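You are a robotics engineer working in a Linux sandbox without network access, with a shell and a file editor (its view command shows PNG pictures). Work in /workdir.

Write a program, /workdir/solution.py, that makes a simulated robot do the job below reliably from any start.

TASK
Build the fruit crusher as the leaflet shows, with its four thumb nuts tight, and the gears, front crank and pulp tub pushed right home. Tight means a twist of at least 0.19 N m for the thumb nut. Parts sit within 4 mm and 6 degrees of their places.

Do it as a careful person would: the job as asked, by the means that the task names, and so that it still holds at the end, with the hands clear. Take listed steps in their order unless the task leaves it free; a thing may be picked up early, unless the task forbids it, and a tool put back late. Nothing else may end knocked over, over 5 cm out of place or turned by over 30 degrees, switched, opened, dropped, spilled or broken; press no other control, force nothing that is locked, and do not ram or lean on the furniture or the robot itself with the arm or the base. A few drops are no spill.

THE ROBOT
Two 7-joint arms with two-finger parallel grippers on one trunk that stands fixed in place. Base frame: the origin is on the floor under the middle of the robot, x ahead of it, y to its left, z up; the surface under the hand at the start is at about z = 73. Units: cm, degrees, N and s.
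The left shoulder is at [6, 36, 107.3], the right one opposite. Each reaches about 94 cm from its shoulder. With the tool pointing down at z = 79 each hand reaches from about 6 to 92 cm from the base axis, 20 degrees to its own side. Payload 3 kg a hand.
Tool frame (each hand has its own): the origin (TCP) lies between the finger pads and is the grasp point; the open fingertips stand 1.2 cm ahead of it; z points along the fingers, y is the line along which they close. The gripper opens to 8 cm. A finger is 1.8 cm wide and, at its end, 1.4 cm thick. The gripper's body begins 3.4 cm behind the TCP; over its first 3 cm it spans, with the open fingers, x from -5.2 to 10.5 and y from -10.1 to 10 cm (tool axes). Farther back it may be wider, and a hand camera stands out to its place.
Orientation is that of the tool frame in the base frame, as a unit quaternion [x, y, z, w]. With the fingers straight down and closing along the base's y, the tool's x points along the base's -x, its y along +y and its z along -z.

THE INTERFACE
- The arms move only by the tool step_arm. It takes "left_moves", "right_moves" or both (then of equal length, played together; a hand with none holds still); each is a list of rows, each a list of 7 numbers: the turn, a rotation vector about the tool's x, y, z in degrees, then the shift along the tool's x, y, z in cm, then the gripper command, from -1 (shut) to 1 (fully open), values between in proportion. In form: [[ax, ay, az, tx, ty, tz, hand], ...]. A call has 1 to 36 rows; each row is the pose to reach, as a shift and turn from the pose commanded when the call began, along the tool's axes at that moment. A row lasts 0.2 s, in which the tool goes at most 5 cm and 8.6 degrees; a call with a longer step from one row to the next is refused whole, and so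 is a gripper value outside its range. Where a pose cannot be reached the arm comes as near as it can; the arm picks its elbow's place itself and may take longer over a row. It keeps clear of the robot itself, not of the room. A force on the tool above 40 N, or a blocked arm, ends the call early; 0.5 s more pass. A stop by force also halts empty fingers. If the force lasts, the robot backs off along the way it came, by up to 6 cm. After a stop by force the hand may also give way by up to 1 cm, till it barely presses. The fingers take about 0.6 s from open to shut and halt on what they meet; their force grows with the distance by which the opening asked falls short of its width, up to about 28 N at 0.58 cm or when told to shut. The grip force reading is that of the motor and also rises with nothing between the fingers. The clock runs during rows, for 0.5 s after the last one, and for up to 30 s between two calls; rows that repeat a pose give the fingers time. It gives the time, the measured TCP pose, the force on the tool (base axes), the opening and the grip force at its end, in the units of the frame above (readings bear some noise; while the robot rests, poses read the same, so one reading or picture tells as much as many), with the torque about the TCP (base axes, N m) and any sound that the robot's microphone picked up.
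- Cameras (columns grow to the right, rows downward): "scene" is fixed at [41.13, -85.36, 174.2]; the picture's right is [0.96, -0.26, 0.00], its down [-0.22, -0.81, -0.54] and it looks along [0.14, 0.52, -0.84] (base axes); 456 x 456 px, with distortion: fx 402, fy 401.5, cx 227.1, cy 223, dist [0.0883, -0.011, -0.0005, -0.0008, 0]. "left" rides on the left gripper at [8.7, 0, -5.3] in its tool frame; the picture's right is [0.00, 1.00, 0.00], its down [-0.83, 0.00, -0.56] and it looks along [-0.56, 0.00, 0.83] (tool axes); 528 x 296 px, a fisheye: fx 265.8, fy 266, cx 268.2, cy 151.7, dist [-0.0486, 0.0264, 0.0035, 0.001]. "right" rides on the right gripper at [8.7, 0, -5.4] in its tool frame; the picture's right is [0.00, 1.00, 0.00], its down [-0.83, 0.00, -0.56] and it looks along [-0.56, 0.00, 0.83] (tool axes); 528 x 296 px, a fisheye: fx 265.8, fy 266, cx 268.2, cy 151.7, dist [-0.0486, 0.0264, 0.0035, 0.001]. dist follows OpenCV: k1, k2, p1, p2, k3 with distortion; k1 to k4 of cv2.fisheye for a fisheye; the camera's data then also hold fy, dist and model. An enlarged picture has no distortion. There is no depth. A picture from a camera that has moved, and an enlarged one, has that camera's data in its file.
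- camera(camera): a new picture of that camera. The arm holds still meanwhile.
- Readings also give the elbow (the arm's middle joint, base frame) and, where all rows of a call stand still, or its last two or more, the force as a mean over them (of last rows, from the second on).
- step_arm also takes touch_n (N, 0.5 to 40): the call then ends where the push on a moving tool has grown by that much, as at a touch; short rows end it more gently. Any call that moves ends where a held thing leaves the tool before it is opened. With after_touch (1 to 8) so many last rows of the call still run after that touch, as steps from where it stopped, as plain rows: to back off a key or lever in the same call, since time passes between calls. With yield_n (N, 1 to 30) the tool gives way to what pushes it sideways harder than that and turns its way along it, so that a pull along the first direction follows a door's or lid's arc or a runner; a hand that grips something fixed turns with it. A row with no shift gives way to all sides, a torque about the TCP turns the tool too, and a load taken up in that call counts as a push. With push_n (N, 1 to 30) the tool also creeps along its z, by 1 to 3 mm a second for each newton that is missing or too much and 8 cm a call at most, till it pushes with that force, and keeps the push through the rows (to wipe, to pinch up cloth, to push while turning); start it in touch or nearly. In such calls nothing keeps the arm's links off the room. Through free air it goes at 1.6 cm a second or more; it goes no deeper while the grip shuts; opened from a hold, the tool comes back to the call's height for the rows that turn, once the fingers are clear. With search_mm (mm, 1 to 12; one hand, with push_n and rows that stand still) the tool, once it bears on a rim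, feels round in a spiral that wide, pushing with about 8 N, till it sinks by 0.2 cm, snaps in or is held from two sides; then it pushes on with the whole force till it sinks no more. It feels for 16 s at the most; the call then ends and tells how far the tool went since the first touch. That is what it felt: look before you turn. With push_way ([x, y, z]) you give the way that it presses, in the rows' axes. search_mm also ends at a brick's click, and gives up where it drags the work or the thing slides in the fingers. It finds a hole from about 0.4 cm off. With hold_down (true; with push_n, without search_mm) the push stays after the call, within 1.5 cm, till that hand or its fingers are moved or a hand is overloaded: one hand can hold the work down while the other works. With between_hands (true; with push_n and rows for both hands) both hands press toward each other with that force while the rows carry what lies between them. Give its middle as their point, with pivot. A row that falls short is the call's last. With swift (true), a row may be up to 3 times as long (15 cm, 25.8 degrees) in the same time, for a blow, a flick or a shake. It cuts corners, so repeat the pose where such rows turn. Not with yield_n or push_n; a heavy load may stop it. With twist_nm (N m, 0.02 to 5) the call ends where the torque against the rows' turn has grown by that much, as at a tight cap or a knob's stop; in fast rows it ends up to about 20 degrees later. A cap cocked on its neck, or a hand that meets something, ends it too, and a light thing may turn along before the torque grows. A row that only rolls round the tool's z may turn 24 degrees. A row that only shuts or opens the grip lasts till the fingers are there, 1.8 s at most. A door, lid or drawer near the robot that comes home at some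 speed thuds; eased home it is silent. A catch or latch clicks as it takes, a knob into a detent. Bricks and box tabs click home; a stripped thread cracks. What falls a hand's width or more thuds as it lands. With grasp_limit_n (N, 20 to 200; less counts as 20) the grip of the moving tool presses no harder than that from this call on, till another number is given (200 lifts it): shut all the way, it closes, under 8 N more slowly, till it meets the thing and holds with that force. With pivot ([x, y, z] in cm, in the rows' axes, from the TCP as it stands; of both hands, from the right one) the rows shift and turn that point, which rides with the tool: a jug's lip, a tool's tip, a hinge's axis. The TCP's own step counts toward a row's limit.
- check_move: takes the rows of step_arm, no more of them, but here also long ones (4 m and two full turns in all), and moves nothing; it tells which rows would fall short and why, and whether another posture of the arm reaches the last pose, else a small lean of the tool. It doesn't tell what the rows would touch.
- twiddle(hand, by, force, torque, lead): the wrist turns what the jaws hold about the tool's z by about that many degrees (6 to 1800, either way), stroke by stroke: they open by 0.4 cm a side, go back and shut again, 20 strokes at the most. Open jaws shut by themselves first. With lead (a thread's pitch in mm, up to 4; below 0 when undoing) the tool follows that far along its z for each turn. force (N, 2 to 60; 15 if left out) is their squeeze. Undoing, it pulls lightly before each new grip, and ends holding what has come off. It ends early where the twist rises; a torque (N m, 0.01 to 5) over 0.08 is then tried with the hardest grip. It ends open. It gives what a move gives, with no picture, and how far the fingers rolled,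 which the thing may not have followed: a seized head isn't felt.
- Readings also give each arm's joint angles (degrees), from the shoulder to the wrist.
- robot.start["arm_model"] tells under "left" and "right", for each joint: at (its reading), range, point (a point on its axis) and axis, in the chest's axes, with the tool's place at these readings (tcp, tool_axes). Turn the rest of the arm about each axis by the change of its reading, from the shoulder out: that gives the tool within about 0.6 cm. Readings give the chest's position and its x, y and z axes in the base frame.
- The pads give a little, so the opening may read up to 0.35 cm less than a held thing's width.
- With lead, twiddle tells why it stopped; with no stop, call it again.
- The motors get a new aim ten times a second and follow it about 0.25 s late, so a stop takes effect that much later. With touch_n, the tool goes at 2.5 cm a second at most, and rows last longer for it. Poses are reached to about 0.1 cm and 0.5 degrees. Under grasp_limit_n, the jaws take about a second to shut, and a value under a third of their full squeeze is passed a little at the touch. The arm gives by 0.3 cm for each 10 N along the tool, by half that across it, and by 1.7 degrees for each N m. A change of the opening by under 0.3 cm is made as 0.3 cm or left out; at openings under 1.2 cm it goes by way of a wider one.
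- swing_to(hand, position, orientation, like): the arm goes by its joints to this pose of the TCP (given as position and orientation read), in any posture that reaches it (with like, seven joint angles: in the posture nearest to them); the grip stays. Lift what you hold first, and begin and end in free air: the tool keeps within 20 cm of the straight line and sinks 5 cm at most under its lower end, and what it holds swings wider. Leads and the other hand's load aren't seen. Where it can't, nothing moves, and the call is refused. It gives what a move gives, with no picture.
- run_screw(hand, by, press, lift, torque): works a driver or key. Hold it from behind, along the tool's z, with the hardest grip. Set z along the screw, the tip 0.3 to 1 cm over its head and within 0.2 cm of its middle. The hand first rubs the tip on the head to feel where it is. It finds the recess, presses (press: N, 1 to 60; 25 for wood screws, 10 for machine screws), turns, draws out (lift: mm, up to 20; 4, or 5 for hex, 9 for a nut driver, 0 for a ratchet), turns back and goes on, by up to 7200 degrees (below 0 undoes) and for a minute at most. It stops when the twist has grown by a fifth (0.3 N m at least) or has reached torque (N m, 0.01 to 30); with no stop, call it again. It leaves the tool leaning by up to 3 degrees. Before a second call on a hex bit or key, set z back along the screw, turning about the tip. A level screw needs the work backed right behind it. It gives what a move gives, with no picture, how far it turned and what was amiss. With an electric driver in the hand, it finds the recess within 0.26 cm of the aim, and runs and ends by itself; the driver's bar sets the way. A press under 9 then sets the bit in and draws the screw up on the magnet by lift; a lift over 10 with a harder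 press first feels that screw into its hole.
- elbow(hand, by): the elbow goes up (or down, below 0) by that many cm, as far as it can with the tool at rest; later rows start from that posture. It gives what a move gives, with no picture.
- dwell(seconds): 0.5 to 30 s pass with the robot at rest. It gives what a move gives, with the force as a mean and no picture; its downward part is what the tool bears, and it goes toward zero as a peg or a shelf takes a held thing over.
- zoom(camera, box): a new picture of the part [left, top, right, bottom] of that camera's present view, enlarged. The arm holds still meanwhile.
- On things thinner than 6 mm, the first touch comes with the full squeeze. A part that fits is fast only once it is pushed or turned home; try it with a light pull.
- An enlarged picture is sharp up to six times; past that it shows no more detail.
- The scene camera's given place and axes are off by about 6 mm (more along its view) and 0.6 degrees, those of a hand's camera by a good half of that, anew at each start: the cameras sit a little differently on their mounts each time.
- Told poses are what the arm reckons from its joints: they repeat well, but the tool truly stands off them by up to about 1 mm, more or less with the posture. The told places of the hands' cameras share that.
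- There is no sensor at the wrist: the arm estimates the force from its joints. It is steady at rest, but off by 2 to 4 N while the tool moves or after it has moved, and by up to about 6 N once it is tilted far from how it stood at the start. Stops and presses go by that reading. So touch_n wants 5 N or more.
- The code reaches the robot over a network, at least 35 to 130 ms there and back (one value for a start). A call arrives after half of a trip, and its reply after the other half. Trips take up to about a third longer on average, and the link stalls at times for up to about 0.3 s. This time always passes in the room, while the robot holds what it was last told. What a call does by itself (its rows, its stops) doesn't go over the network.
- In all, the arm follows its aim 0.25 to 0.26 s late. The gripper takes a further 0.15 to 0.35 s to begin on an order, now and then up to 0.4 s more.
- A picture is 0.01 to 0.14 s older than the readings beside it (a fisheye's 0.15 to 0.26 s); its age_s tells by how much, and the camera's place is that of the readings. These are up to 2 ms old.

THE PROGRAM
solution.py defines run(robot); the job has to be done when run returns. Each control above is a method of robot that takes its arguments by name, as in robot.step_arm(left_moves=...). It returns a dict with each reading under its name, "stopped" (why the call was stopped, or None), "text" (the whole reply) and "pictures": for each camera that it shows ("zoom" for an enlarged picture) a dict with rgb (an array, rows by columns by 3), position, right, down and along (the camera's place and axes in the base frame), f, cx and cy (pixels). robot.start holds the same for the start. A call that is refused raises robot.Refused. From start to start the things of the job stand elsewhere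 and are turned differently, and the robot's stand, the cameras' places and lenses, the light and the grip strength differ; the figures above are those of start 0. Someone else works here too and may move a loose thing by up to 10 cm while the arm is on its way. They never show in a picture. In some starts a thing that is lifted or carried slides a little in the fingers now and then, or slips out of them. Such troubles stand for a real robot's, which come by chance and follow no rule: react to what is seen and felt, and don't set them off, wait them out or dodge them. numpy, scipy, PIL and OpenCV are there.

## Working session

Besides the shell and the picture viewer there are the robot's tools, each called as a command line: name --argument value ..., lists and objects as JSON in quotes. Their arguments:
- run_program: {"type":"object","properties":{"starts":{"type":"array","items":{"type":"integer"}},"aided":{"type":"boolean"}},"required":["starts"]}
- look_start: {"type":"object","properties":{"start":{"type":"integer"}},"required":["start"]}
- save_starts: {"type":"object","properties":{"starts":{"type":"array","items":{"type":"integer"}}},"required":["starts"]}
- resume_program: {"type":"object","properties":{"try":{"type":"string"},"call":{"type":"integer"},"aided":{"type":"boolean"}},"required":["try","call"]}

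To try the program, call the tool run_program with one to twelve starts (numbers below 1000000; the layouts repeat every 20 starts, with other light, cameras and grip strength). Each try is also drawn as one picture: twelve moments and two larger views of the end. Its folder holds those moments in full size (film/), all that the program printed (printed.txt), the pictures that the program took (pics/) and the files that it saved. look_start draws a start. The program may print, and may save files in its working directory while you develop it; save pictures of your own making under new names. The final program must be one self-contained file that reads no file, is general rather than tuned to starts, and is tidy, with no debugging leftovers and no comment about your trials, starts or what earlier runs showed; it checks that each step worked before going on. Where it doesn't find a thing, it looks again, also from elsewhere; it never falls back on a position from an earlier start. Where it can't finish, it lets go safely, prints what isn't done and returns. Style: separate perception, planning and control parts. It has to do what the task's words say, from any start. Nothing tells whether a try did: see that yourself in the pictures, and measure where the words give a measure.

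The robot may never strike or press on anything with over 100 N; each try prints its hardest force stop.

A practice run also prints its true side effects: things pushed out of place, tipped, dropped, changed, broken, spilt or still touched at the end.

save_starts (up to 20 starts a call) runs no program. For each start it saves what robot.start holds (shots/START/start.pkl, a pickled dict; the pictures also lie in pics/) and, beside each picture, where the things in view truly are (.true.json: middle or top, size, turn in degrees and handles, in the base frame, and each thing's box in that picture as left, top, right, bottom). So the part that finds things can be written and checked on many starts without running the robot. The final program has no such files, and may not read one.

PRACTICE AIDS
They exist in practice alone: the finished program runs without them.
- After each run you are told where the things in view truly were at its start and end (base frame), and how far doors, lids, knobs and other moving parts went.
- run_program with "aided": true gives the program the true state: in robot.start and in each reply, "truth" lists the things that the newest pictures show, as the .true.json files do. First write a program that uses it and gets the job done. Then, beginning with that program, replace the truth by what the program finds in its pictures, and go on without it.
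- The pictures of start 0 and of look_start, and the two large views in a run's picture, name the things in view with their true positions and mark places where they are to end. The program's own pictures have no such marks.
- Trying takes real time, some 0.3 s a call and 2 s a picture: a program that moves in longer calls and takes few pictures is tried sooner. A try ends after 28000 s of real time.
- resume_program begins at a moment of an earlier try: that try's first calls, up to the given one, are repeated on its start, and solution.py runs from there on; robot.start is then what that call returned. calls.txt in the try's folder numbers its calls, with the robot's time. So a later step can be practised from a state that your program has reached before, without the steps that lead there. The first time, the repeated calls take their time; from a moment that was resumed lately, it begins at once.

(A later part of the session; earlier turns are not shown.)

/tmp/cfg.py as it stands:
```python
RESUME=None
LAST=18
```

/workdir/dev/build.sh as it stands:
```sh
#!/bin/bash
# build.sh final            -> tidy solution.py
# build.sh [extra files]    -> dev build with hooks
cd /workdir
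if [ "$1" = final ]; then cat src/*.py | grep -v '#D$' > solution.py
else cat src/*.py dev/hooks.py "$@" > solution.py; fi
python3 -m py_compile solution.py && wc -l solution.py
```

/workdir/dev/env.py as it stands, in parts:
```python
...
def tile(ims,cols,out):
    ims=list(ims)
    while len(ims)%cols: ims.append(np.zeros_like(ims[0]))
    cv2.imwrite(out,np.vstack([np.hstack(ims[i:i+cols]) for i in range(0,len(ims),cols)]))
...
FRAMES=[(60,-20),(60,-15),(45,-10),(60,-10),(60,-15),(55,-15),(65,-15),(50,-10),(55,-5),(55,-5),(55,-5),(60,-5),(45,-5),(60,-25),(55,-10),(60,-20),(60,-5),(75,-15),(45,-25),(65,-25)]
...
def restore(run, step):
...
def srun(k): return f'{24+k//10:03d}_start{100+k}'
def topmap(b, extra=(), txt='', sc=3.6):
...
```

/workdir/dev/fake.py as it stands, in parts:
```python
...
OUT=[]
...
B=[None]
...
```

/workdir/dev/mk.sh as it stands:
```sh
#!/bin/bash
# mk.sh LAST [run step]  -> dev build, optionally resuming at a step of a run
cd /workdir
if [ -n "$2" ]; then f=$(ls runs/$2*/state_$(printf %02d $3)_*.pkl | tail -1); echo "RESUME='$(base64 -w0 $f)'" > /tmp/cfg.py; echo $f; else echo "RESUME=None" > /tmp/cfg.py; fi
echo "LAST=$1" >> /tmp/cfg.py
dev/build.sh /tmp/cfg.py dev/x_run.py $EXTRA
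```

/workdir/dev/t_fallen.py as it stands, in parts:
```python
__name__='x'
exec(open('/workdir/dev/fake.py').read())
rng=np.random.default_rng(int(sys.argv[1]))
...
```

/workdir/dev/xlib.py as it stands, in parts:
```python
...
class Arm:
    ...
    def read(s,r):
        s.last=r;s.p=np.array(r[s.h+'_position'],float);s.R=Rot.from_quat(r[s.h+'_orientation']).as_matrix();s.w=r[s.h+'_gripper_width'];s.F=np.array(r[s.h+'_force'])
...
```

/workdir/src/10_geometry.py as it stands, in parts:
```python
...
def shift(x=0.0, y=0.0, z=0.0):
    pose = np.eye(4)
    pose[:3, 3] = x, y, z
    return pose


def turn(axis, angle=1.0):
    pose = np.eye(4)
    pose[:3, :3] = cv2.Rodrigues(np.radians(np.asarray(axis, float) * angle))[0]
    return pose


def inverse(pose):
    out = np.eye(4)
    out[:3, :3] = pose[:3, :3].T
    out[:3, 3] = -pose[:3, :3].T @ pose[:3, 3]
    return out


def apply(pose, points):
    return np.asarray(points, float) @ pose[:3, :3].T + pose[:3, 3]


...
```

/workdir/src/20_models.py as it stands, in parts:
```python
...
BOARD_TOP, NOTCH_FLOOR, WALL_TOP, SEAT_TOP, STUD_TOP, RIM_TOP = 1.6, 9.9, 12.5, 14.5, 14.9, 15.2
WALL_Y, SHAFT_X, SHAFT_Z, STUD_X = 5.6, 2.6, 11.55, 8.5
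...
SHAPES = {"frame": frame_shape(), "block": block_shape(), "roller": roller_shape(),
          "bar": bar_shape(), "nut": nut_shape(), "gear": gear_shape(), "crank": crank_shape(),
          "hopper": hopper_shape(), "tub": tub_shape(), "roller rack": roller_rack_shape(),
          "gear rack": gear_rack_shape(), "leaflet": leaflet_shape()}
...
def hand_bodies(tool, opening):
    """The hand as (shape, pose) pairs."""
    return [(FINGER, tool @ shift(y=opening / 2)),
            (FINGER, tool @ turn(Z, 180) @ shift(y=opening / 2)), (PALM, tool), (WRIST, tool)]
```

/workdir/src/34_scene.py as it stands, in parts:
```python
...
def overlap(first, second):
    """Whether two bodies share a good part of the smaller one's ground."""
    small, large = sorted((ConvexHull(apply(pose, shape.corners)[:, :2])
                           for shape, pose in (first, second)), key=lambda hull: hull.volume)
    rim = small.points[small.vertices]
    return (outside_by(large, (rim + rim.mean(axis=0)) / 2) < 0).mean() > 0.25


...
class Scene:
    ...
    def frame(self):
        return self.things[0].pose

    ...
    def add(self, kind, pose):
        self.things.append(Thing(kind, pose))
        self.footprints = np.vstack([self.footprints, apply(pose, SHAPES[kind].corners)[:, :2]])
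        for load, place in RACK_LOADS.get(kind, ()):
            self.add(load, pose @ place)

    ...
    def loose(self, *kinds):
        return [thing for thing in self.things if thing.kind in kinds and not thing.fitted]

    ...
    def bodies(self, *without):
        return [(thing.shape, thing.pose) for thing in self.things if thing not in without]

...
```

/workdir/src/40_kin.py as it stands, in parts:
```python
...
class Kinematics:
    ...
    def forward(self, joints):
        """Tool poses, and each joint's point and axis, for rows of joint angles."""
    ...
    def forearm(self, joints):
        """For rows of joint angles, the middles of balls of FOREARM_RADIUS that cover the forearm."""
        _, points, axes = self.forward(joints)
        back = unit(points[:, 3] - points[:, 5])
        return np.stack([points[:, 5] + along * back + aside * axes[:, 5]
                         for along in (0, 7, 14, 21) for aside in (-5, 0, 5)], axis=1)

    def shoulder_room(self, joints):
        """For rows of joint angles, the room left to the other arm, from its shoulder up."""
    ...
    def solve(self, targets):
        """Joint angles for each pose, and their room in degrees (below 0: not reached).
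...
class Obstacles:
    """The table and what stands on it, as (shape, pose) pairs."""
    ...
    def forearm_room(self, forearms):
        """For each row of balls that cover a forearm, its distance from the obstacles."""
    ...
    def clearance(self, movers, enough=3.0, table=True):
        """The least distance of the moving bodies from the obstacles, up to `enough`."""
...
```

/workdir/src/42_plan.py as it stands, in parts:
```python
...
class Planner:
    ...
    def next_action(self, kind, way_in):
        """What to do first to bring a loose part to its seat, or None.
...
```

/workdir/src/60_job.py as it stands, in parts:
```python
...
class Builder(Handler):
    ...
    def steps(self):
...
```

```bash
cd /workdir && cmp solution.py dev/final_2.py && sed -n 1,198p src/20_models.py | grep -nE "WALL_Y|BOARD_TOP|tub|TUB|def " | cut -c1-150; grep -n "def tub" -A16 src/20_models.py; grep -n "def frame" -A26 src/20_models.py
```

```text
12:BOARD_TOP, NOTCH_FLOOR, WALL_TOP, SEAT_TOP, STUD_TOP, RIM_TOP = 1.6, 9.9, 12.5, 14.5, 14.9, 15.2
13:WALL_Y, SHAFT_X, SHAFT_Z, STUD_X = 5.6, 2.6, 11.55, 8.5
17:def chamfered(xs, ys, zs, cut):
24:def frame_shape():
25:    solids = [box(10.98, 9.96, (0, BOARD_TOP)), box((6.65, 7.45), 4.7, (BOARD_TOP, 2.87))]
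28:        solids.append(box(9.8, wall, (BOARD_TOP, NOTCH_FLOOR)))
37:                                sides=16) + [end * STUD_X, side * WALL_Y, 0])
41:def block_shape():
51:def roller_shape():
59:def shaft_solids(far_end):
65:def bar_shape():
71:def nut_shape():
76:def gear_shape():
84:def bore_shape():
90:def crank_shape():
98:def hopper_shape():
108:def tub_shape():
116:def roller_rack_shape():
125:def gear_rack_shape():
133:def leaflet_shape():
144:def pad_shape():
151:def finger_shape():
158:def palm_shape():
164:def wrist_shape():
173:          "hopper": hopper_shape(), "tub": tub_shape(), "roller rack": roller_rack_shape(),
181:COUNTS = {"leaflet": 1, "roller rack": 1, "gear rack": 1, "hopper": 1, "tub": 1, "bar": 2,
191:    "tub": [turn(X, tilt) for tilt in (0, 90, 180, 270)] + [turn(Y, 90)]}
195:def hand_bodies(tool, opening):
108:def tub_shape():
109-    solids = [box(6.4, 4.3, (0, 0.3)), box((-10, -6.4), 1.2, (2.75, 4.4))]
110-    for side in SIGNS:
111-        solids += [box(6.4, (side * 4, side * 4.3), (0.3, 5)),
112-                   box((side * 6.1, side * 6.4), 4, (0.3, 5))]
113-    return Shape(solids)
114-
115-
116-def roller_rack_shape():
117-    solids = [box(7.38, 7.4, (0, 0.78))]
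118-    for side in SIGNS:
119-        rail = (side * 4.92, side * 6.12)
120-        solids.append(box(6.9, rail, (0.78, 3)))
121-        solids += [box(span, rail, (3, 3.95)) for span in ((-6.9, -4.95), 3.48, (4.95, 6.9))]
122-    return Shape(solids, step=0.4)
123-
124-
24:def frame_shape():
25-    solids = [box(10.98, 9.96, (0, BOARD_TOP)), box((6.65, 7.45), 4.7, (BOARD_TOP, 2.87))]
26-    for side in SIGNS:
27-        wall = (side * 4.7, side * 6.5)
28-        solids.append(box(9.8, wall, (BOARD_TOP, NOTCH_FLOOR)))
29-        solids += [chamfered(span, wall, (NOTCH_FLOOR, WALL_TOP), 0.15)
30-                   for span in ((-9.8, -3.9), 1.3, (3.9, 9.8))]
31-        solids.append(box((side * 5.5, side * 6.7), 4.6, (7.55, SEAT_TOP)))
32-        solids.append(chamfered((side * 6.25, side * 6.7), 4.6, (SEAT_TOP, RIM_TOP), 0.1))
33-        for end in SIGNS:
34-            solids.append(chamfered((end * 5.5, end * 6.25), (side * 4.3, side * 4.6),
35-                                    (SEAT_TOP, RIM_TOP), 0.1))
36-            solids.append(lathe((0.385, WALL_TOP), (0.385, STUD_TOP - 0.09), (0.295, STUD_TOP),
37-                                sides=16) + [end * STUD_X, side * WALL_Y, 0])
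38-    return Shape(solids)
39-
40-
41-def block_shape():
42-    solids = [box(0.7, 0.95, (0, 1.0))]
43-    for side in SIGNS:
44-        solids.append(np.vstack([box((side * 0.7, side * 1.25), 1.25, (0, 2.4)),
45-                                 box((side * 0.9, side * 1.25), 1.25, (2.6,))]))
46-        solids += [box((side * 1.25, side * 1.65), (end * 0.951, end * 1.25), (0, 2.6))
47-                   for end in SIGNS]
48-    return Shape([solid - [0, 0, 1.3] for solid in solids], step=0.12)
49-
50-
```

```bash
cd /workdir && for f in runs/04[0-9]*/log.txt; do l=$(grep -a "inspect tub" $f | tail -1 | sed 's/.*inspect tub//'); [ -n "$l" ] && echo "$(echo $f | cut -d/ -f2) $l"; done
```

```text
040_start198  [ 0.27 -0.04  1.65 -0.   -0.06 -0.06] 0.705
041_start221  [ 0.25 -0.12  1.68  0.04 -0.37  0.02] 0.661
041_start223  [ 0.18  0.09  1.63 -0.06 -0.11  0.03] 0.714
041_start227  [ 0.16 -0.29  1.65  0.04 -0.17 -0.02] 0.685
041_start234  [ 0.16 -0.13  1.65 -0.04 -0.25 -0.02] 0.663
041_start238  [ 0.2   0.11  1.62 -0.18  0.2  -0.43] 0.653
041_start239  [ 0.17 -0.06  1.61  0.05 -0.08  0.17] 0.674
046_start240  [ 0.29 -0.06  1.63  0.08  0.06 -0.01] 0.723
046_start241  [ 0.27  0.02  1.67 -0.01 -0.36 -0.03] 0.717
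046_start243  [ 0.18  0.06  1.62  0.01 -0.05 -0.11] 0.806
046_start245  [ 0.17 -0.12  1.62 -0.05  0.03 -0.22] 0.741
046_start247  [ 0.18 -0.05  1.62 -0.07 -0.04 -0.04] 0.726
048_start250  [ 0.29 -0.    1.67 -0.   -0.27 -0.06] 0.663
048_start252  [ 0.27 -0.04  1.69 -0.03 -0.53 -0.4 ] 0.777
048_start256  [ 0.21 -0.13  1.64  0.04 -0.14  0.01] 0.725
048_start257  [ 0.18 -0.    1.64 -0.03 -0.28  0.03] 0.696
048_start259  [0.17 0.08 1.61 0.04 0.08 0.16] 0.657
048_start260  [ 0.28 -0.02  1.72 -0.01 -0.71  0.2 ] 0.689
049_start261  [ 0.27  0.12  1.68  0.09 -0.35  0.12] 0.695
049_start262  [ 0.16 -0.17  1.69 -0.16 -0.48  0.  ] 0.726
049_start263  [ 0.18 -0.16  1.62  0.   -0.12 -0.1 ] 0.763
049_start264  [ 0.2   0.04  1.65  0.17 -0.19  0.06] 0.662
049_start265  [ 0.16  0.01  1.63 -0.02 -0.22  0.07] 0.707
049_start266  [ 0.14 -0.09  1.62 -0.03 -0.02  0.01] 0.725
049_start267  [ 0.15  0.1   1.63 -0.12 -0.15  0.13] 0.686
049_start278  [ 0.18 -0.07  1.62 -0.01  0.03 -0.14] 0.65
```

```bash
cd /workdir && dev/mk.sh 8
```

```text
2614 solution.py
```

run_program --starts '[275,270]' --aided true

```text
start 275: the program ran to its end; ended at 663 s after 332 calls; force stops 0; side effects: none; picture: runs/052_start275/film.png
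truly, at the start (base frame, cm): bearing block middle [53.4, 28.0, 74.3], turned -130.0 degrees; bearing block middle [48.9, 13.8, 74.3], turned -127.0 degrees; bearing block middle [48.0, -5.5, 74.3], turned 23.0 degrees; bearing block middle [40.0, 25.6, 74.3], turned 113.0 degrees; fluted roller middle [58.6, -51.8, 76.6], turned -13.0 degrees; gear middle [47.2, -55.2, 77.1], turned -20.0 degrees; keeper bar middle [39.1, -19.8, 73.5], turned 9.0 degrees; fluted roller middle [66.7, -53.8, 76.6], turned 167.0 degrees; gear middle [45.3, -60.3, 77.1], turned -20.0 degrees; keeper bar middle [57.0, -32.9, 73.5], turned -82.0 degrees; crank middle [45.0, -43.0, 74.1], turned -3.0 degrees; hopper middle [69.8, 20.7, 76.9], turned -154.0 degrees; pulp tub middle [65.0, -0.2, 75.5], turned -63.0 degrees; thumb nut middle [52.8, 21.6, 74.6], turned -87.0 degrees; thumb nut middle [51.4, 2.1, 74.6], turned -70.0 degrees; thumb nut middle [39.7, 9.1, 74.6], turned -29.0 degrees
truly, at the end (base frame, cm): bearing block middle [62.6, -14.4, 84.2], turned -90.0 degrees; bearing block middle [62.6, -25.7, 84.2], turned -90.0 degrees; bearing block middle [57.4, -25.7, 84.2], turned 90.0 degrees; bearing block middle [57.4, -14.4, 84.2], turned 90.0 degrees; fluted roller middle [62.7, -21.9, 84.5], turned 0.0 degrees; gear middle [47.2, -55.2, 77.1], turned -20.0 degrees; keeper bar middle [60.0, -14.4, 86.0], turned 90.0 degrees; fluted roller middle [57.4, -21.6, 84.5], turned 0.0 degrees; gear middle [45.3, -60.3, 77.1], turned -20.0 degrees; keeper bar middle [60.0, -25.6, 86.0], turned 90.0 degrees; crank middle [45.0, -43.0, 74.1], turned -3.0 degrees; hopper middle [69.8, 20.7, 76.9], turned -154.0 degrees; pulp tub middle [65.0, -0.2, 75.5], turned -63.0 degrees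; thumb nut middle [52.8, 21.6, 74.6], turned -87.0 degrees; thumb nut middle [51.4, 2.1, 74.6], turned -70.0 degrees; thumb nut middle [39.7, 9.1, 74.6], turned -29.0 degrees
rear right bearing block: the block is not where it was

start 270: the program ran to its end; ended at 595 s after 315 calls; force stops 0; side effects: none; picture: runs/052_start270/film.png
truly, at the start (base frame, cm): bearing block middle [45.8, 46.9, 74.3], turned 55.0 degrees; bearing block middle [51.2, 28.9, 74.3], turned 49.0 degrees; bearing block middle [44.4, 31.7, 74.3], turned -9.0 degrees; bearing block middle [38.2, 10.9, 74.3], turned 81.0 degrees; fluted roller middle [52.5, -34.7, 76.6], turned 8.0 degrees; gear middle [37.3, -40.6, 77.1], turned -2.0 degrees; keeper bar middle [34.4, -11.7, 73.5], turned -1.0 degrees; fluted roller middle [60.8, -33.5, 76.6], turned -172.0 degrees; gear middle [37.2, -46.0, 77.1], turned -2.0 degrees; keeper bar middle [40.5, -7.8, 73.5], turned -166.0 degrees; crank middle [40.4, -28.6, 74.1], turned -17.0 degrees; hopper middle [67.7, 35.2, 76.9], turned -120.0 degrees; pulp tub middle [53.6, 17.6, 75.5], turned -96.0 degrees; thumb nut middle [32.7, 37.1, 74.6], turned -94.0 degrees; thumb nut middle [38.4, 29.0, 74.6], turned -21.0 degrees; thumb nut middle [41.4, 23.8, 74.6], turned -146.0 degrees
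truly, at the end (base frame, cm): bearing block middle [57.7, 0.5, 84.2], turned 90.0 degrees; bearing block middle [57.6, -10.7, 84.2], turned 90.0 degrees; bearing block middle [52.4, 0.6, 84.2], turned -90.0 degrees; bearing block middle [52.4, -10.7, 84.2], turned 90.0 degrees; fluted roller middle [52.4, -6.7, 84.5], turned 0.0 degrees; gear middle [37.3, -40.6, 77.1], turned -2.0 degrees; keeper bar middle [55.0, 0.6, 86.0], turned -90.0 degrees; fluted roller middle [57.7, -6.9, 84.5], turned 0.0 degrees; gear middle [37.2, -46.0, 77.1], turned -2.0 degrees; keeper bar middle [55.0, -10.6, 86.0], turned -90.0 degrees; crank middle [40.4, -28.6, 74.1], turned -17.0 degrees; hopper middle [67.7, 35.2, 76.9], turned -120.0 degrees; pulp tub middle [53.6, 17.6, 75.5], turned -96.0 degrees; thumb nut middle [32.7, 37.1, 74.6], turned -94.0 degrees; thumb nut middle [38.4, 29.0, 74.6], turned -21.0 degrees; thumb nut middle [41.4, 23.8, 74.6], turned -146.0 degrees
rear left bearing block: the block is not where it was
```

```bash
cd /workdir && cp dev/final_2.py solution.py && for s in 275 270; do awk '/===== 8/{f=1} f' runs/052_start$s/log.txt | cut -c1-215 | grep -av "dwell\|zoom" | head -13; echo; done; sed -n 1,60p dev/env.py | cut -c1-160
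```

```text
[279 591s] ===== 8 right keeper bar
[279 595s] action Stroke right bar [ 56.93 -32.93  73.33] 0.829 DETOUR
[280 599s]   . step_arm r 15 [ 8.19  6.62 99.63 -4.74 14.56  2.34 -0.28]  p [ 55.25 -28.79  92.95] F [ 1.3 -0.5 -1.4] M [ 0.01  0.06 -0.01] w 2.87 g 0.1 j [ 28   2 -20 143  -5  27 -67] 
[281 602s]   . step_arm r 14 [ 1.74 -7.06 72.74  6.98  9.35  9.8  -0.28]  p [ 46.5  -34.36  81.82] F [-0.2  0.3  0.2] M [-0.07 -0.03  0.08] w 2.87 g 0.0 j [ 10  13   6 153  77  -4 -70] 
[282 605s]   . step_arm r 19 [-0.33 -0.04 -0.1   0.01  0.07  7.54 -0.28] {'touch_n': 10} p [ 48.41 -34.06  74.46] F [0.5 0.2 0.7] M [0.03 0.   0.03] w 2.87 g 0.0 j [  20   30   -6  136  118    1 -110] 
[283 606s]   . step_arm r 1 [ 0.  0.  0.  0.  0.  0. -1.]  p [ 48.4  -34.02  74.49] F [ 0.4 -0.2  0.6] M [ 0.06  0.09 -0.03] w 1.66 g 39.5 j [  20   30   -6  136  118    1 -110] 
[284 609s]   . step_arm r 8 [ 0.21 -0.36  0.29  2.86 -0.04 -0.9  -1.  ] {'touch_n': 14} p [ 45.4  -34.47  74.58] F [ 1.4 -0.6 -0.6] M [ 0.1   0.17 -0.03] w 1.66 g 39.9 j [  27   28  -13  140  127    5 -118] 
[285 610s]   . step_arm r 1 [ 0.    0.    0.    0.    0.    0.   -0.28]  p [ 45.45 -34.48  74.64] F [ 0.3 -1.2 -0.5] M [ 0.12 -0.03 -0.1 ] w 2.86 g 0.0 j [  27   28  -13  140  127    5 -118] 
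[286 611s]   . step_arm r 8 [ 0.    0.    0.   -0.    0.   -7.5  -0.28]  p [ 43.46 -34.7   81.89] F [ 1.6 -0.1 -1.8] M [-0.03  0.06 -0.12] w 2.86 g 0.1 j [ 10  11   6 154  97  -4 -89] 
[288 613s] locate bar [ 0.2  -0.13 -0.13  0.04 -0.34 -0.5 ] 0.972
[288 620s] action Move right bar [ 54.16 -33.45  73.3 ] 4.522 DETOUR
[289 625s]   . step_arm r 6 [ 0.14 -0.02  0.34 -3.53 -0.1   1.09 -0.28]  p [ 47.14 -34.35  81.79] F [ 0.3  0.3 -0.2] M [-0.03  0.01  0.05] w 2.86 g 0.1 j [  0  14  15 154  70  -6 -64] 
[291 627s] locate bar [-0.01  0.03 -0.08 -0.32 -0.24 -0.01] 0.942

[275 576s] ===== 8 right keeper bar
[275 578s] action Stroke left bar [40.5  -7.75 73.46] 2.987 DETOUR
[276 581s]   . step_arm r 14 [  5.33   0.83  28.53  -2.21 -50.35  -8.4   -0.38]  p [ 57.27 -50.05 102.68] F [-0.5  1.8  2. ] M [-0.05 -0.01  0.06] w 2.48 g 0.0 j [-14   0   0 125  -5  56  18] 
[277 583s]   . step_arm r 13 [ -4.27   1.66  31.47  20.32 -41.19  -5.89  -0.38]  p [ 19.92 -75.92 111.64] F [-1.9  0.2  0.9] M [ 0.13 -0.24 -0.03] w 2.48 g 0.0 j [-42 -26 -26 136 -12  68   0] 
[278 586s]   . step_arm l 16 [ -5.69 -14.99  22.48  13.19 -52.5   18.39   1.  ]  p [58.92 38.3  93.24] F [-0.1  1.5  1.6] M [-0.29  0.06 -0.03] w 7.99 g 0.2 j [ -6   7   5 134 -27  36  59] 
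[279 588s]   . step_arm l 16 [ 15.01  -7.86  20.85  41.41 -24.36   0.47   1.  ]  p [41.37 -4.22 79.39] F [-0.5  0.7  4.5] M [ 0.    0.17 -0.09] w 7.99 g 0.0 j [ 33  28  16 129 -62  28 117] 
[280 590s]   . step_arm l 13 [-0.12 -0.14 -0.13  1.51 -0.16  4.67  1.  ] {'touch_n': 10} p [41.55 -4.31 74.47] F [-0.7 -0.5  3.9] M [ 0.03  0.24 -0.14] w 7.99 g 0.1 j [ 49  34  -1 126 -61  20 119] 
[281 593s]   . step_arm l 12 [ 0.05  0.36 -0.15  3.18 -0.05 -1.18  1.  ] {'touch_n': 15} p [38.3  -5.25 74.54] F [2.  2.3 3.9] M [-0.39  0.12 -0.03] w 7.99 g 0.0 j [ 58  33  -6 128 -56  18 120] 
[281 593s] shoved 0.006 [2.  2.3 3.9] False
[282 595s]   . step_arm l 2 [ 0.    0.    0.   -0.75  0.    0.27  1.  ]  p [39.04 -5.07 74.47] F [-0.9  0.5  2.1] M [-0.1   0.   -0.23] w 7.99 g 0.1 j [ 61  34 -10 128 -51  16 116] 
[283 596s]   . step_arm l 8 [ 0.   0.   0.   0.   0.  -7.5  1. ]  p [36.65 -5.6  81.58] F [-0.3  0.6  0.2] M [ 0.    0.   -0.16] w 7.99 g 0.1 j [ 67  22 -12 135 -41  22 108] 
[285 598s] locate bar [-0.14 -0.11 -0.06  0.2  -0.22 -0.06] 0.808
[285 598s] action Move left bar [37.45 -8.59 73.4 ] 3.487 direct

import os
os.environ['OMP_NUM_THREADS']=os.environ['OPENBLAS_NUM_THREADS']='1'
import json,sys,glob,time,pickle
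for _f in sorted(glob.glob('/workdir/src/*.py')): exec(compile(open(_f).read(),_f,'exec'))
np.set_printoptions(suppress=True,linewidth=160)
def load(f):
    c=json.load(open(f[:-4]+'.json'));c['rgb']=cv2.imread(f)[:,:,::-1].copy();v=View(c,np.eye(4),8);v.name=f;return v
def draw(v,items,sc=1.0,txt=None):
    im=cv2.resize(v.rgb[:,:,::-1],None,fx=sc,fy=sc,interpolation=cv2.INTER_CUBIC if sc>1 else cv2.INTER_AREA)
    for k,(sh,T) in enumerate(items):
        _,px,_,_=v.edges_of(sh,T,[o for j,o in enumerate(items) if j!=k])
        for p in px: cv2.circle(im,tuple(np.round(((p+.5)*sc-.5)*16).astype(int)),8,(255,0,255),-1,cv2.LINE_AA,4)
    if txt: cv2.putText(im,txt,(3,14),0,0.45,(0,0,255),1)
    return im
def tile(ims,cols,out):
    ims=list(ims)
    while len(ims)%cols: ims.append(np.zeros_like(ims[0]))
    cv2.imwrite(out,np.vstack([np.hstack(ims[i:i+cols]) for i in range(0,len(ims),cols)]))
def loadrun(run):
    run=run if '/' in run else glob.glob(f'/workdir/runs/{run}*')[0]
    recs=[]
    with open(run+'/views.pkl','rb') as f:
        while True:
            try: recs.append(pickle.load(f))
            except EOFError: break
    files=sorted(glob.glob(run+'/pics/*_zoom.png'),key=lambda f:int(f.split('/')[-1].split('_')[0]))[-len(recs):]
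    out=[]
    for f,r in zip(files,recs):
        v=load(f); v.__dict__.update(r); v.screens=hand_bodies(v.tool,v.opening)[:3]; v.pose=v.corrected(r['correction'] if r['correction'].shape==(6,) else np.
    return out
def note(*a): pass
NAMES={'bearing block':'block','fluted roller':'roller','gear':'gear','keeper bar':'bar','crank':'crank','hopper':'hopper','pulp tub':'tub','thumb nut':'nut'}
def truth(start):
    seen={}
    for f in glob.glob(f'/workdir/shots/{start%20}/pics/*.true.json'):
        for t in json.load(open(f))['things']: seen[(t['name'],tuple(t['centre']))]=(NAMES[t['name']],np.array(t['centre']),t['yaw'])
    return list(seen.values())
FRAMES=[(60,-20),(60,-15),(45,-10),(60,-10),(60,-15),(55,-15),(65,-15),(50,-10),(55,-5),(55,-5),(55,-5),(60,-5),(45,-5),(60,-25),(55,-10),(60,-20),(60,-5),(75,-
def survey_views(run):
    V=loadrun(run); fr=np.load(os.path.dirname(V[0].name)+'/../frame.npy'); fr=shift(*fr[:3,3])@turn(Z,heading(fr[:3,0])); out=[]
    for side in ('left','right'):
        W=[v for v in V if v.side==side]; pads=[v for v in W if v.opening<7]; k=W.index(pads[-1]); fv=[v for v in W[k+1:k+5] if v.focal>505]
        c,f=calibrate(fv,pads,fr)
        for v in W:
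            if v not in pads: v.pose=v.corrected(c); out.append(v)
    return out,f
def show(*a): pass
def keep_view(*a): pass
class FakeRobot: pass
def restore(run, step):
    d=pickle.load(open(sorted(glob.glob(f'/workdir/runs/{run}*/state_{step:02d}_*.pkl'))[-1],'rb'))
    r=FakeRobot(); r.start=dict(d['start'],pictures=d['pics']); b=Builder(r)
    for a in (b.left,b.right): a.__dict__.update(d['arms'][a.side]); b.frames[a]=d['frames'][a.side]
    b.arm,b.scene.level,b.headroom=getattr(b,d['arm']),d['level'],d['headroom']
    for t in d['things']: b.scene.things.append(Thing(t['kind'],t['pose'])); b.scene.things[-1].__dict__.update(t)
    b.headroom=b.headroom or 6.5
    b.scene.footprints = d.get('footprints', np.vstack([apply(t.pose, t.shape.corners)[:, :2] for t in b.scene.things]))
    return b
def shown(run):
    run=glob.glob(f'/workdir/runs/{run}*')[0]; out={}
```

```bash
cd /workdir && cat > /tmp/t_bar.py <<'EOF'
exec(open('/workdir/dev/env.py').read())
for run,rows in (('048_start250',[[29,29,20,128,-63,30,118],[47,33,0,126,-60,21,118]]),('052_start270',[[33,28,16,129,-62,28,117],[49,34,-1,126,-61,20,119],[58,33,-6,128,-56,18,120]])):
    b=restore(run,8); K=b.left.kinematics; bar=b.scene.loose('bar')[0]
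    ob=Obstacles(b.scene.level,b.scene.bodies(bar))
    J=np.array(rows,float); T=K.forward(J)[0]
    goal=[b.scene.frame@shift(z=4.5)@shift(0,-WALL_Y,WALL_TOP+.5),b.scene.frame@shift(z=1.4)@shift(0,-WALL_Y,WALL_TOP+.5)]
    act=b.planner.next_action('bar',goal); print(run,type(act).__name__,act.arm.side,act.cost)
    for p in act.path:
        t=b.scene.frame@p
        print('  plan',t[:3,3].round(2),t[:3,2].round(2),[round(ob.clearance([h],5,table=False),2) for h in hand_bodies(t,8)],'self',[round(Obstacles(0,[(bar.shape,bar.pose)]).clearance([h],5,table=False),2) for h in hand_bodies(t,8)[:2]], K.solve([t])[0].round())
    print('  forearm',ob.forearm_room(K.forearm(J)).round(1),'shoulder',K.shoulder_room(J).round(1))
EOF
python3 /tmp/t_bar.py; sed -n 144,170p src/20_models.py; sed -n 195,200p src/20_models.py
```

```text
048_start250 Stroke left 2.9172847922493155
  plan [41.5  -4.48 79.52] [ 0.33  0.08 -0.94] [np.float64(3.26), np.float64(1.11), np.float64(1.17), np.float64(0.91)] self [np.float64(4.14), np.float64(4.14)] [[ 76.  29. -25. 132. -27.  15.  94.]]
  plan [41.5  -4.48 74.52] [ 0.33  0.08 -0.94] [np.float64(2.04), np.float64(0.12), np.float64(1.17), np.float64(0.92)] self [np.float64(0.14), np.float64(0.14)] [[ 77.  38. -25. 130. -24.   9.  94.]]
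  plan [38.21 -5.31 74.52] [ 0.33  0.08 -0.94] [5, np.float64(2.82), np.float64(3.58), np.float64(3.23)] self [np.float64(-0.31), np.float64(-0.31)] [[ 84.  37. -28. 132. -19.   9.  94.]]
  forearm [8.2 4.8] shoulder [20.6 21.9]
052_start270 Stroke left 2.987139577945509
  plan [41.48 -4.4  79.47] [ 0.33  0.08 -0.94] [np.float64(3.19), np.float64(1.07), np.float64(1.13), np.float64(0.87)] self [np.float64(4.15), np.float64(4.12)] [[ 75.  29. -25. 132. -27.  15.  94.]]
  plan [41.48 -4.41 74.47] [ 0.33  0.08 -0.94] [np.float64(2.05), np.float64(0.09), np.float64(1.13), np.float64(0.88)] self [np.float64(0.15), np.float64(0.15)] [[ 76.  38. -25. 130. -24.   9.  94.]]
  plan [38.18 -5.24 74.46] [ 0.33  0.08 -0.94] [5, np.float64(2.85), np.float64(3.52), np.float64(3.2)] self [np.float64(-0.31), np.float64(-0.31)] [[ 83.  37. -28. 133. -19.   9.  94.]]
  forearm [8.3 4.2 5.5] shoulder [20.5 21.2 18.2]
def pad_shape():
    """The black pad of the finger on the tool's +y side."""
    depth = (0.005, 0.95)
    return Shape([np.vstack([box(0.878, depth, (-0.53, 0.98)), box(0.75, depth, (1.08,)),
                             box(0.51, depth, (1.21,))])], step=0.08)


def finger_shape():
    """The finger on the tool's +y side, with its pad's face at y = 0."""
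    return Shape([np.vstack([box(0.88, (0, 1.5), (-0.6, 0.9)), box(0.58, (0, 1.5), (1.2,))]),
                  np.vstack([box(0.9, (0.75, 1.7), (-0.6,)), box(1.05, (1.8, 2.65), (-2.2,))]),
                  box(1.05, (1.1, 2.65), (-3.4, -2.2))], step=0.3)


def palm_shape():
    front = [box(x, y, (-3.4,)) for x, y in ((1.7, 10.1), (2.1, 5))]
    back = [box(x, y, (-8, -10.3)) for x, y in ((1.6, 10.45), (2.3, 8.8), (3.2, 4))]
    return Shape([np.vstack(front + back)], step=0.8)


def wrist_shape():
    """The wrist, and the camera and plug that stand out from it, in the tool's frame."""
    return Shape([box((6.9, 10.8), 1.5, (-4.6, -8.7)), box((3, 8), 1, (-7, -11)),
                  box((-5.2, -2.5), 2.2, (-4.1, -8.4)), box(4, 8.8, (-11.5, -15)),
                  lathe((4.2, -10.3), (4.8, -11.3), (5.5, -19), (5.5, -29), sides=12)], step=0.8)


def hand_bodies(tool, opening):
    """The hand as (shape, pose) pairs."""
    return [(FINGER, tool @ shift(y=opening / 2)),
            (FINGER, tool @ turn(Z, 180) @ shift(y=opening / 2)), (PALM, tool), (WRIST, tool)]
```

```bash
cd /workdir && cat dev/fake.py | cut -c1-260; sed -n 60,100p dev/env.py | cut -c1-260
```

```text
# offline kinematic dry run: fake.py K... (layouts)
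exec(open('/workdir/dev/env.py').read())
OUT=[]
def note(*a):
    if a[0]=='detour': OUT.append(f'[det {a[1]} {a[2]:.0f}]')
    if a[0]=='action': OUT.append(f"{a[2][0].upper()}{a[5]:.1f}"+('' if a[6]=='direct' else '~' if a[1]=='Move' else '>'))
B=[None]
def play(arm,poses,**o):
    b=B[0]; J,room=arm.kinematics.solve(poses)
    if room.min()<0: OUT.append(f'[unreach {int((room<0).sum())}/{len(poses)}{"END" if room[-1]<0 else ""}]')
    sr=arm.kinematics.shoulder_room(J).min()
    if sr<-0.5: OUT.append(f'[shoulder {sr:.1f}]')
    jump=np.abs(np.diff(np.vstack([arm.joints,J])[np.r_[True,room>0]],axis=0))
    if len(jump) and jump.max()>60: OUT.append(f'[jump j{jump.max(0).argmax()+1} {jump.max():.0f}]')
    if 'touch_n' not in o and len(poses)>2:
        ob=Obstacles(b.scene.level,b.scene.bodies(b.load))
        c=[ob.clearance(hand_bodies(p,max(arm.jaws,arm.opening)),1) for p in poses]
        if min(c[1:])<0: OUT.append(f'[hit {min(c):.1f}@{int(np.argmin(c))}/{len(c)}]')
    arm.tool,arm.joints,arm.stopped=poses[-1],J[-1],''
    arm.opening=max(arm.jaws,b.grip.width if b.load else getattr(b,'_w',0))
Arm.play=play
Arm.picture=lambda *a:1
Arm.raise_elbow=lambda a:None
Arm.unwind=lambda a:None
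def screw(a,*x): a.jaws=a.opening=3.85; return True
Arm.screw=screw
class Dry(Builder):
    def locate(s,*a): return True
    def lose(s,*a): pass
    def measure_load(s,*a): pass
    def measure_frame(s,*a): pass
    def inspect(s,t,*a): return True
    def pick(s,m):
        s.use(m.arm); s._w=m.grip.width; Builder.pick(s,m); s._w=0
    def set_down(s,goal):
        s.extra.append((s.load.shape,goal[-1],(255,0,255))); t=s.load; Builder.set_down(s,goal)
        if t.kind in ('block','nut'):
            sl=slant(t.kind,t.pose); want=0 if sl<45 else 180 if sl>135 else 90 if t.kind=='block' else 76
            if abs(sl-want)>2:
                m=t.middle; p=turn(unit(np.cross(Z,t.pose[:3,2])),want-sl)@t.pose; p[:3,3]=m; t.pose=shift(z=s.scene.level-bounds(t.shape,p)[0][2])@p; OUT.append(f'({sl:.0f})')
    def shove(s,st,force=0):
        OUT.append('s'+(f'{st.arm.side[0].upper()}{st.cost:.1f}' if st else '?')); 
        if st: s.scene.things.remove(st.thing)
        try: Builder.shove(s,st,0)
        finally:
            if st: s.scene.things.append(st.thing)
        return 0,True
    def shaft_roll(s,end):
        s.use(s.right)
        if not s.look(apply(s.scene.frame,[end*SHAFT_X,-9.5,SHAFT_Z]),19,4,60,-5): OUT.append('[no shaft view]')
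        return -7.5
    def read_bore(s,g):
        s.use(s.right); g.bore_known=True
        if abs(g.pose[1,1])>0.3 and g.pose[1,1]<0: g.pose=g.pose@turn(Y,30)
if __name__=='__main__':
  ims=[]
  for k in map(int,sys.argv[1:]):
    b=restore(srun(k),1); b.__class__=Dry; B[0]=b; b.extra=[]; t0=time.time(); line=[]
    for n,(name,f,*a) in list(enumerate(b.steps()))[1:]:
        OUT.clear()
        try: f(*a)
        except Setback as e:
            OUT.append(f'FAIL({e})'); b.load=None
        line.append(name.split()[-1][:3]+':'+','.join(OUT))
    print(k,f'{time.time()-t0:.0f}s',' '.join(line),flush=True)
    cv2.imwrite(f'/tmp/dry_{k:02d}.png',topmap(restore(srun(k),1),b.extra,str(k)))
def upto(k,n):
    b=restore(srun(k),1); b.__class__=Dry; B[0]=b; b.extra=[]
    for name,f,*a in b.steps()[1:n]:
        try: f(*a)
        except Setback as e: b.load=None
    return b
    run=glob.glob(f'/workdir/runs/{run}*')[0]; out={}
    with open(run+'/shown.pkl','rb') as f:
        while True:
            try: d=pickle.load(f); out[d['call']]=d
            except EOFError: break
    return out
def srun(k): return f'{24+k//10:03d}_start{100+k}'
def topmap(b, extra=(), txt='', sc=3.6):
    im=np.full((int(90*sc),int(130*sc),3),255,np.uint8)
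    P=lambda p:np.round(np.c_[(58-p[:,1])*sc,(102-p[:,0])*sc]).astype(np.int32)
    col={'block':(0,120,255),'nut':(0,0,0),'gear':(0,200,230),'frame':(0,130,0),'crank':(0,130,0)}
    for a in (b.left,b.right):
        for r in (27,80): cv2.circle(im,tuple(P(a.kinematics.shoulder[None])[0].tolist()),int(r*sc),(255,200,200) if a is b.left else (200,200,255),1,cv2.LINE_AA)
    for t in b.scene.things:
        for s in t.shape.solids: cv2.polylines(im,[cv2.convexHull(P(apply(t.pose,s)))],True,col.get(t.kind,(110,110,110)),1,cv2.LINE_AA)
    for sh,T,c in extra:
        for s in sh.solids: cv2.polylines(im,[cv2.convexHull(P(apply(T,s)))],True,c,1,cv2.LINE_AA)
    cv2.putText(im,txt,(3,16),0,0.55,(0,0,255),1); cv2.rectangle(im,(0,0),im.shape[1::-1],(0,0,0))
    return im
def why(b,thing,tools,opening):
    out=[]
    for a in (b.left,b.right):
        J,r=a.kinematics.solve(tools); out.append(f'{a.side[0]}{r.round().astype(int)}')
    worst={}
    for tool in tools:
        for nm,body in zip(('fin','fin','palm','wrist'),hand_bodies(tool,opening)):
            h=bounds(*body)[0][2]-b.scene.level
            if h<(0 if nm=='fin' else .5): worst[nm,'table']=h
            for t in b.scene.things:
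                if t is not thing:
                    c=Obstacles(0,[(t.shape,t.pose)]).clearance([body],.2,False)
                    if c<.2: worst[nm,t.kind]=min(c,worst.get((nm,t.kind),9))
    return ' '.join(out)+' '+' '.join(f'{a}-{k}:{c:.1f}' for (a,k),c in worst.items())
class Views:
    """Views(run)[call] loads one view lazily."""
    def __init__(s,run):
        run=glob.glob(f'/workdir/runs/{run}*')[0]; recs=[]
        with open(run+'/views.pkl','rb') as f:
            while True:
                try: recs.append(pickle.load(f))
                except EOFError: break
```

```bash
cd /workdir && cat src/34_scene.py
```

```text
def on_table(view, shape, pose, level, others):
    """Whether the table's colour shows round a body."""
    corners = apply(pose, shape.corners) * [1, 1, 0]
    outward = ring(0.8, level, 24)
    points = corners[np.argmax(outward @ corners.T, axis=1)] + outward
    pixels = view.project(points[view.in_sight(points, [(shape, pose), *others], 0.1)])
    return view.coloured("table", pixels).sum() > 0.3 * view.shows(pixels).sum()


def overlap(first, second):
    """Whether two bodies share a good part of the smaller one's ground."""
    small, large = sorted((ConvexHull(apply(pose, shape.corners)[:, :2])
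                           for shape, pose in (first, second)), key=lambda hull: hull.volume)
    rim = small.points[small.vertices]
    return (outside_by(large, (rim + rim.mean(axis=0)) / 2) < 0).mean() > 0.25


class Thing:
    def __init__(self, kind, pose):
        self.kind, self.shape, self.pose = kind, SHAPES[kind], pose
        self.fitted = kind == "frame"
        self.bore_known = False

    @property
    def middle(self):
        return apply(self.pose, self.shape.middle)


class Scene:
    """What the robot believes to stand where."""

    def __init__(self):
        self.level = TABLE_Z
        self.things = []
        self.footprints = np.zeros((0, 2))

    @property
    def frame(self):
        return self.things[0].pose

    @property
    def ground(self):
        """The part of the table that is known to be there, since things have stood round it."""
        return ConvexHull(self.footprints)

    def add(self, kind, pose):
        self.things.append(Thing(kind, pose))
        self.footprints = np.vstack([self.footprints, apply(pose, SHAPES[kind].corners)[:, :2]])
        for load, place in RACK_LOADS.get(kind, ()):
            self.add(load, pose @ place)

    def move_frame(self, pose):
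        """Takes a fresh measure of the frame; all that is fitted goes with it."""
        change = pose @ inverse(self.frame)
        for thing in self.things:
            if thing.fitted:
                thing.pose = from_twist(to_twist(change @ thing.pose))

    def loose(self, *kinds):
        return [thing for thing in self.things if thing.kind in kinds and not thing.fitted]

    def fitted_at(self, kind, place):
        """The fitted part of a kind that lies nearest a place on the frame, if any is near."""
        for thing in self.things:
            near = gap(thing.pose, self.frame @ place)[0] < 3.5 or COUNTS.get(kind) == 1
            if thing.kind == kind and thing.fitted and near:
                return thing
        return None

    def bodies(self, *without):
        return [(thing.shape, thing.pose) for thing in self.things if thing not in without]

    def sightings(self, views, finder, most):
        """(pose, support) of things that the views bear out and nothing known accounts for."""
        known, shape = self.bodies(), finder.shape

        def best_apart(results, least, count):
            kept = []
            for pose, rating in sorted(results, key=lambda result: -result[1]):
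                rivals = known + [(shape, other) for other, _ in kept]
                if rating > least and not any(overlap((shape, pose), rival) for rival in rivals):
                    kept.append((pose, rating))
            return kept[:count]

        def in_all_views(pose):
            lengths = np.array([view.edges_of(shape, pose, known)[3].sum() for view in views])
            fits = [(fit([view], shape, pose, ON_TABLE / 2, known, reaches=(4, 2)), length ** 2)
                    for view, length in zip(views, lengths) if length >= 0.4 * lengths.max()]
            mean = np.average([[*twist_between(pose, found), rating] for (found, rating), _ in fits],
                              axis=0, weights=[weight for _, weight in fits])
            whole = max(view.shows(view.project(apply(pose, shape.corners))).mean() for view in views)
            return nudged(pose, mean[:6]), mean[6] * (whole if shape.radius < 20 else 1)

        glimpses = [result for view in views
                    for result in finder.find(view, self.level, known, most + 2)
                    if on_table(view, shape, result[0], self.level, known)]
        checked = [in_all_views(nudged(pose, [0, 0, 0, 0, 0, yaw]))
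                   for pose, _ in best_apart(glimpses, 0.35, most + 4) for yaw in (0, 180)]
        note('sightings', finder.kind, [(p[:2, 3].round(1).tolist(), round(float(r), 2)) for p, r in checked])  #D
        return best_apart(checked, 0.4, most)

    def missing(self):
        """How many things of each kind are yet to be found."""
        return collections.Counter(COUNTS) - collections.Counter(thing.kind for thing in self.things)

    def take_stock(self, views):
        """Adds the missing things that the views show standing upright on the table."""
        for kind in COUNTS:
            if wanted := self.missing()[kind]:
                for pose, _ in self.sightings(views, Finder(kind), wanted):
                    self.add(kind, pose)

    def has_room(self, kind, pose):
        """Whether a thing could be there, sunk neither in the table nor in a known thing."""
        points, middle = apply(pose, SHAPES[kind].points), apply(pose, SHAPES[kind].middle)
        depths = [shape.distance(apply(inverse(at), points)).min() for shape, at in self.bodies()]
        apart = all((np.abs(thing.middle - middle) > [1.1, 1.1, 3]).any()
                    for thing in self.things if thing.kind == kind)
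        return apart and min(points[:, 2].min() - self.level + 0.3, *depths) > -0.5

    def likenesses(self, view, kind):
        """(pose, support) at which a view from above may show a missing thing, the best first.

        It may lie any way up, on the table, on something low or back in its rack.
        """
        known, shape = self.bodies(), SHAPES[kind]
        heights = (0, BOARD_TOP, 2 * BOARD_TOP) if shape.radius < 4 else (0, BOARD_TOP)
        found = [result for attitude in RESTS[kind] for finder in [Finder(kind, attitude)]
                 for height in heights for result in finder.find(view, self.level + height, known, 3)]
        slots = [rack.pose @ place for rack in self.things
                 for load, place in RACK_LOADS.get(rack.kind, ()) if load == kind]
        found += [search([view], shape, slot, [0.1, 0.5, 0.1, 1, 12, 1], known, slot) for slot in slots]
        found = [(pose, rating) for pose, rating in found
                 if rating > 0.25 and view.exposure(shape, pose, known) > 0.3
                 and (outside_by(self.ground, pose[:3, 3]) < 0
                      or on_table(view, shape, pose, self.level, known))]
        note('likenesses', kind, [(p[:3, 3].round(1).tolist(), round(float(r), 2)) for p, r in sorted(found, key=lambda r: -r[1])[:4]])  #D
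        return sorted(found, key=lambda result: -result[1])

    def make_out(self, views, kind):
        """Adds a missing thing if close views, the first of them from above, agree on it."""
        known, shape = self.bodies(), SHAPES[kind]
        slack = [0.25, 0.25, 0.5] + [min(6, 20 / shape.radius)] * 3
        results = []
        for pose, _ in self.likenesses(views[0], kind)[:8]:
            pivot = shift(*apply(pose, shape.middle))
            for yaw in range(0, 360, 90 if kind == "block" else 180):
                turned = pivot @ turn(Z, yaw) @ inverse(pivot) @ pose
                results.append(search(views, shape, turned, slack, known, pivot))
        note('make out', kind, [(p[:3, 3].round(1).tolist(), p[2, :3].round(2).tolist(), round(float(r), 2), bool(self.has_room(kind, p))) for p, r in sorted(results, key=lambda r: -r[1])[:4]])  #D
        for pose, rating in sorted(results, key=lambda result: -result[1]):
            if (rating > CERTAIN and self.has_room(kind, pose)
                    and max(view.exposure(shape, pose, known) for view in views) > 0.4):
                [show(view, [(shape, pose)], known, 'made out') for view in views]  #D
                self.add(kind, pose)
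                return
```

```bash
cd /workdir && cat > dev/t_mix.py <<'EOF'
# t_mix.py A B : dry runs of synthetic layouts A..B-1
exec(open('/workdir/dev/fake.py').read().replace("__name__=='__main__'","False"))
REL={}
for k in range(20):
    b=restore(srun(k),1); F=inverse(b.scene.frame)
    REL[k]=[(t.kind,F@t.pose) for t in b.scene.things[1:]]
def mixed(seed):
    r=np.random.default_rng(seed); i,j,k=r.integers(0,20,3)
    b=restore(srun(i),1); sc=b.scene; F=sc.frame
    sc.things[1:]=[]; sc.footprints=apply(F,SHAPES['frame'].corners)[:,:2]
    items=[t for t in REL[i] if t[0]=='leaflet']+[t for t in REL[k] if t[0] in('roller rack','gear rack','crank','bar')]+sorted([t for t in REL[j] if t[0] in('hopper','tub','block','nut')],key=lambda t:-SHAPES[t[0]].radius)
    for kind,rel in items:
        for n in range(400):
            sd=0 if kind=='leaflet' else 0.6+n/60
            yaw={'leaflet':0,'roller rack':r.normal()*4,'gear rack':r.normal()*8,'bar':r.normal()*5,'crank':r.normal()*8,'tub':r.normal()*25}.get(kind,r.uniform(0,360))
            m=apply(rel,SHAPES[kind].middle)
            p=shift(*m)@shift(*r.normal(size=2)*sd)@turn(Z,yaw)@shift(*-m)@rel
            if kind=='leaflet' or (apply(p,SHAPES[kind].corners)[:,0].min()>-25.3 and Obstacles(0,sc.bodies()).clearance([(SHAPES[kind],F@p)],1.5,table=False)>=(1.5 if kind!='bar' else 0.9) and not any(overlap((SHAPES[kind],F@p),o) for o in sc.bodies())): break
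        sc.add(kind,F@p)
    return b,(i,j,k)
def dry(seed,last=19):
    b,src=mixed(seed); b.__class__=Dry; B[0]=b; b.extra=[]; line=[]
    for n,(name,f,*a) in list(enumerate(b.steps()))[1:last]:
        OUT.clear()
        try: f(*a)
        except Setback as e:
            OUT.append(f'FAIL({e})'); b.load=None; line.append(f'{n}'+name.split()[-1][:3]+':'+','.join(OUT)); break
        line.append(f'{n}'+name.split()[-1][:3]+':'+','.join(OUT))
    return b,src,line
if __name__=='__main__':
    for seed in range(*map(int,sys.argv[1:3])):
        t0=time.time(); b,src,line=dry(seed)
        print(seed,FRAMES[src[0]],f'{time.time()-t0:.0f}s',*[x for x in line if '[' in x or 'FAIL' in x],flush=True)
EOF
(timeout 560 python3 dev/t_mix.py 0 20 > /tmp/m0.txt 2>&1 & timeout 560 python3 dev/t_mix.py 20 40 > /tmp/m1.txt 2>&1; wait); cat /tmp/m0.txt /tmp/m1.txt | cut -c1-250
```

```text
0 (75, -15) 48s 2blo:L3.8~,L0.0,[unreach 2/16END],[unreach 1/9] 3blo:FAIL(no block can be brought to its place)
1 (55, -5) 50s
2 (60, -5) 26s
3 (60, -5) 19s
4 (55, -10) 32s
5 (60, -25) 32s 12nut:R3.6,[jump j1 64]
6 (55, -5) 22s
7 (45, -25) 55s 7bar:L7.0,[det 5 0] 18tub:L2.9,[det 0 7],sL1.6
8 (55, -10) 26s 16dow:[hit -0.1@0/8]
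9 (55, -5) 35s
10 (60, -20) 35s
11 (45, -10) 33s
12 (45, -5) 31s 15cra:L5.8,[det 5 0],sR0.6 16dow:[hit -0.1@0/8]
13 (75, -15) 36s 2blo:L0.0,[unreach 2/19END],[unreach 1/8]
14 (60, -10) 21s 8bar:R7.8,[jump j5 99],[jump j5 91]
15 (45, -25) 47s 18tub:L2.0,[det 0 7],sL1.6
20 (75, -15) 33s 2blo:L0.3,[unreach 2/17END],[unreach 1/8]
21 (65, -15) 26s
22 (60, -20) 32s
23 (60, -20) 130s 7bar:R1.4~,FAIL(no bar can be brought to its place)
24 (50, -10) 26s 16dow:[hit -0.1@0/8]
25 (55, -5) 36s
26 (75, -15) 40s 2blo:L1.1,[unreach 2/16END],[unreach 1/8]
27 (60, -20) 33s
28 (60, -25) 26s
29 (45, -25) 45s 7bar:L4.0~,[jump j5 82],L1.1 18tub:L2.7~,L2.1,[det 0 7],sL1.6
30 (45, -10) 40s
31 (55, -5) 48s
```

```bash
cd /workdir && (nohup python3 dev/t_mix.py 40 140 > /tmp/m2.txt 2>&1 &) ; cat > /tmp/t1.py <<'EOF'
exec(open('/workdir/dev/t_mix.py').read().replace("if __name__=='__main__'","if False"))
ims=[]
for s in map(int,sys.argv[1:]):
    b,src,line=dry(s); print(s,src,line[-2:]); ims.append(topmap(b,b.extra,str(s),5))
    pickle.dump([(t.kind,t.pose,t.fitted) for t in b.scene.things],open(f'/tmp/mix_{s}.pkl','wb'))
tile(ims,2,'/tmp/a.png')
EOF
python3 /tmp/t1.py 0 23
```

```text
0 (np.int64(17), np.int64(12), np.int64(10)) ['2blo:L3.8~,L0.0,[unreach 2/16END],[unreach 1/9]', '3blo:FAIL(no block can be brought to its place)']
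23 (np.int64(0), np.int64(13), np.int64(8)) ['6rol:R9.2', '7bar:R1.4~,FAIL(no bar can be brought to its place)']
```

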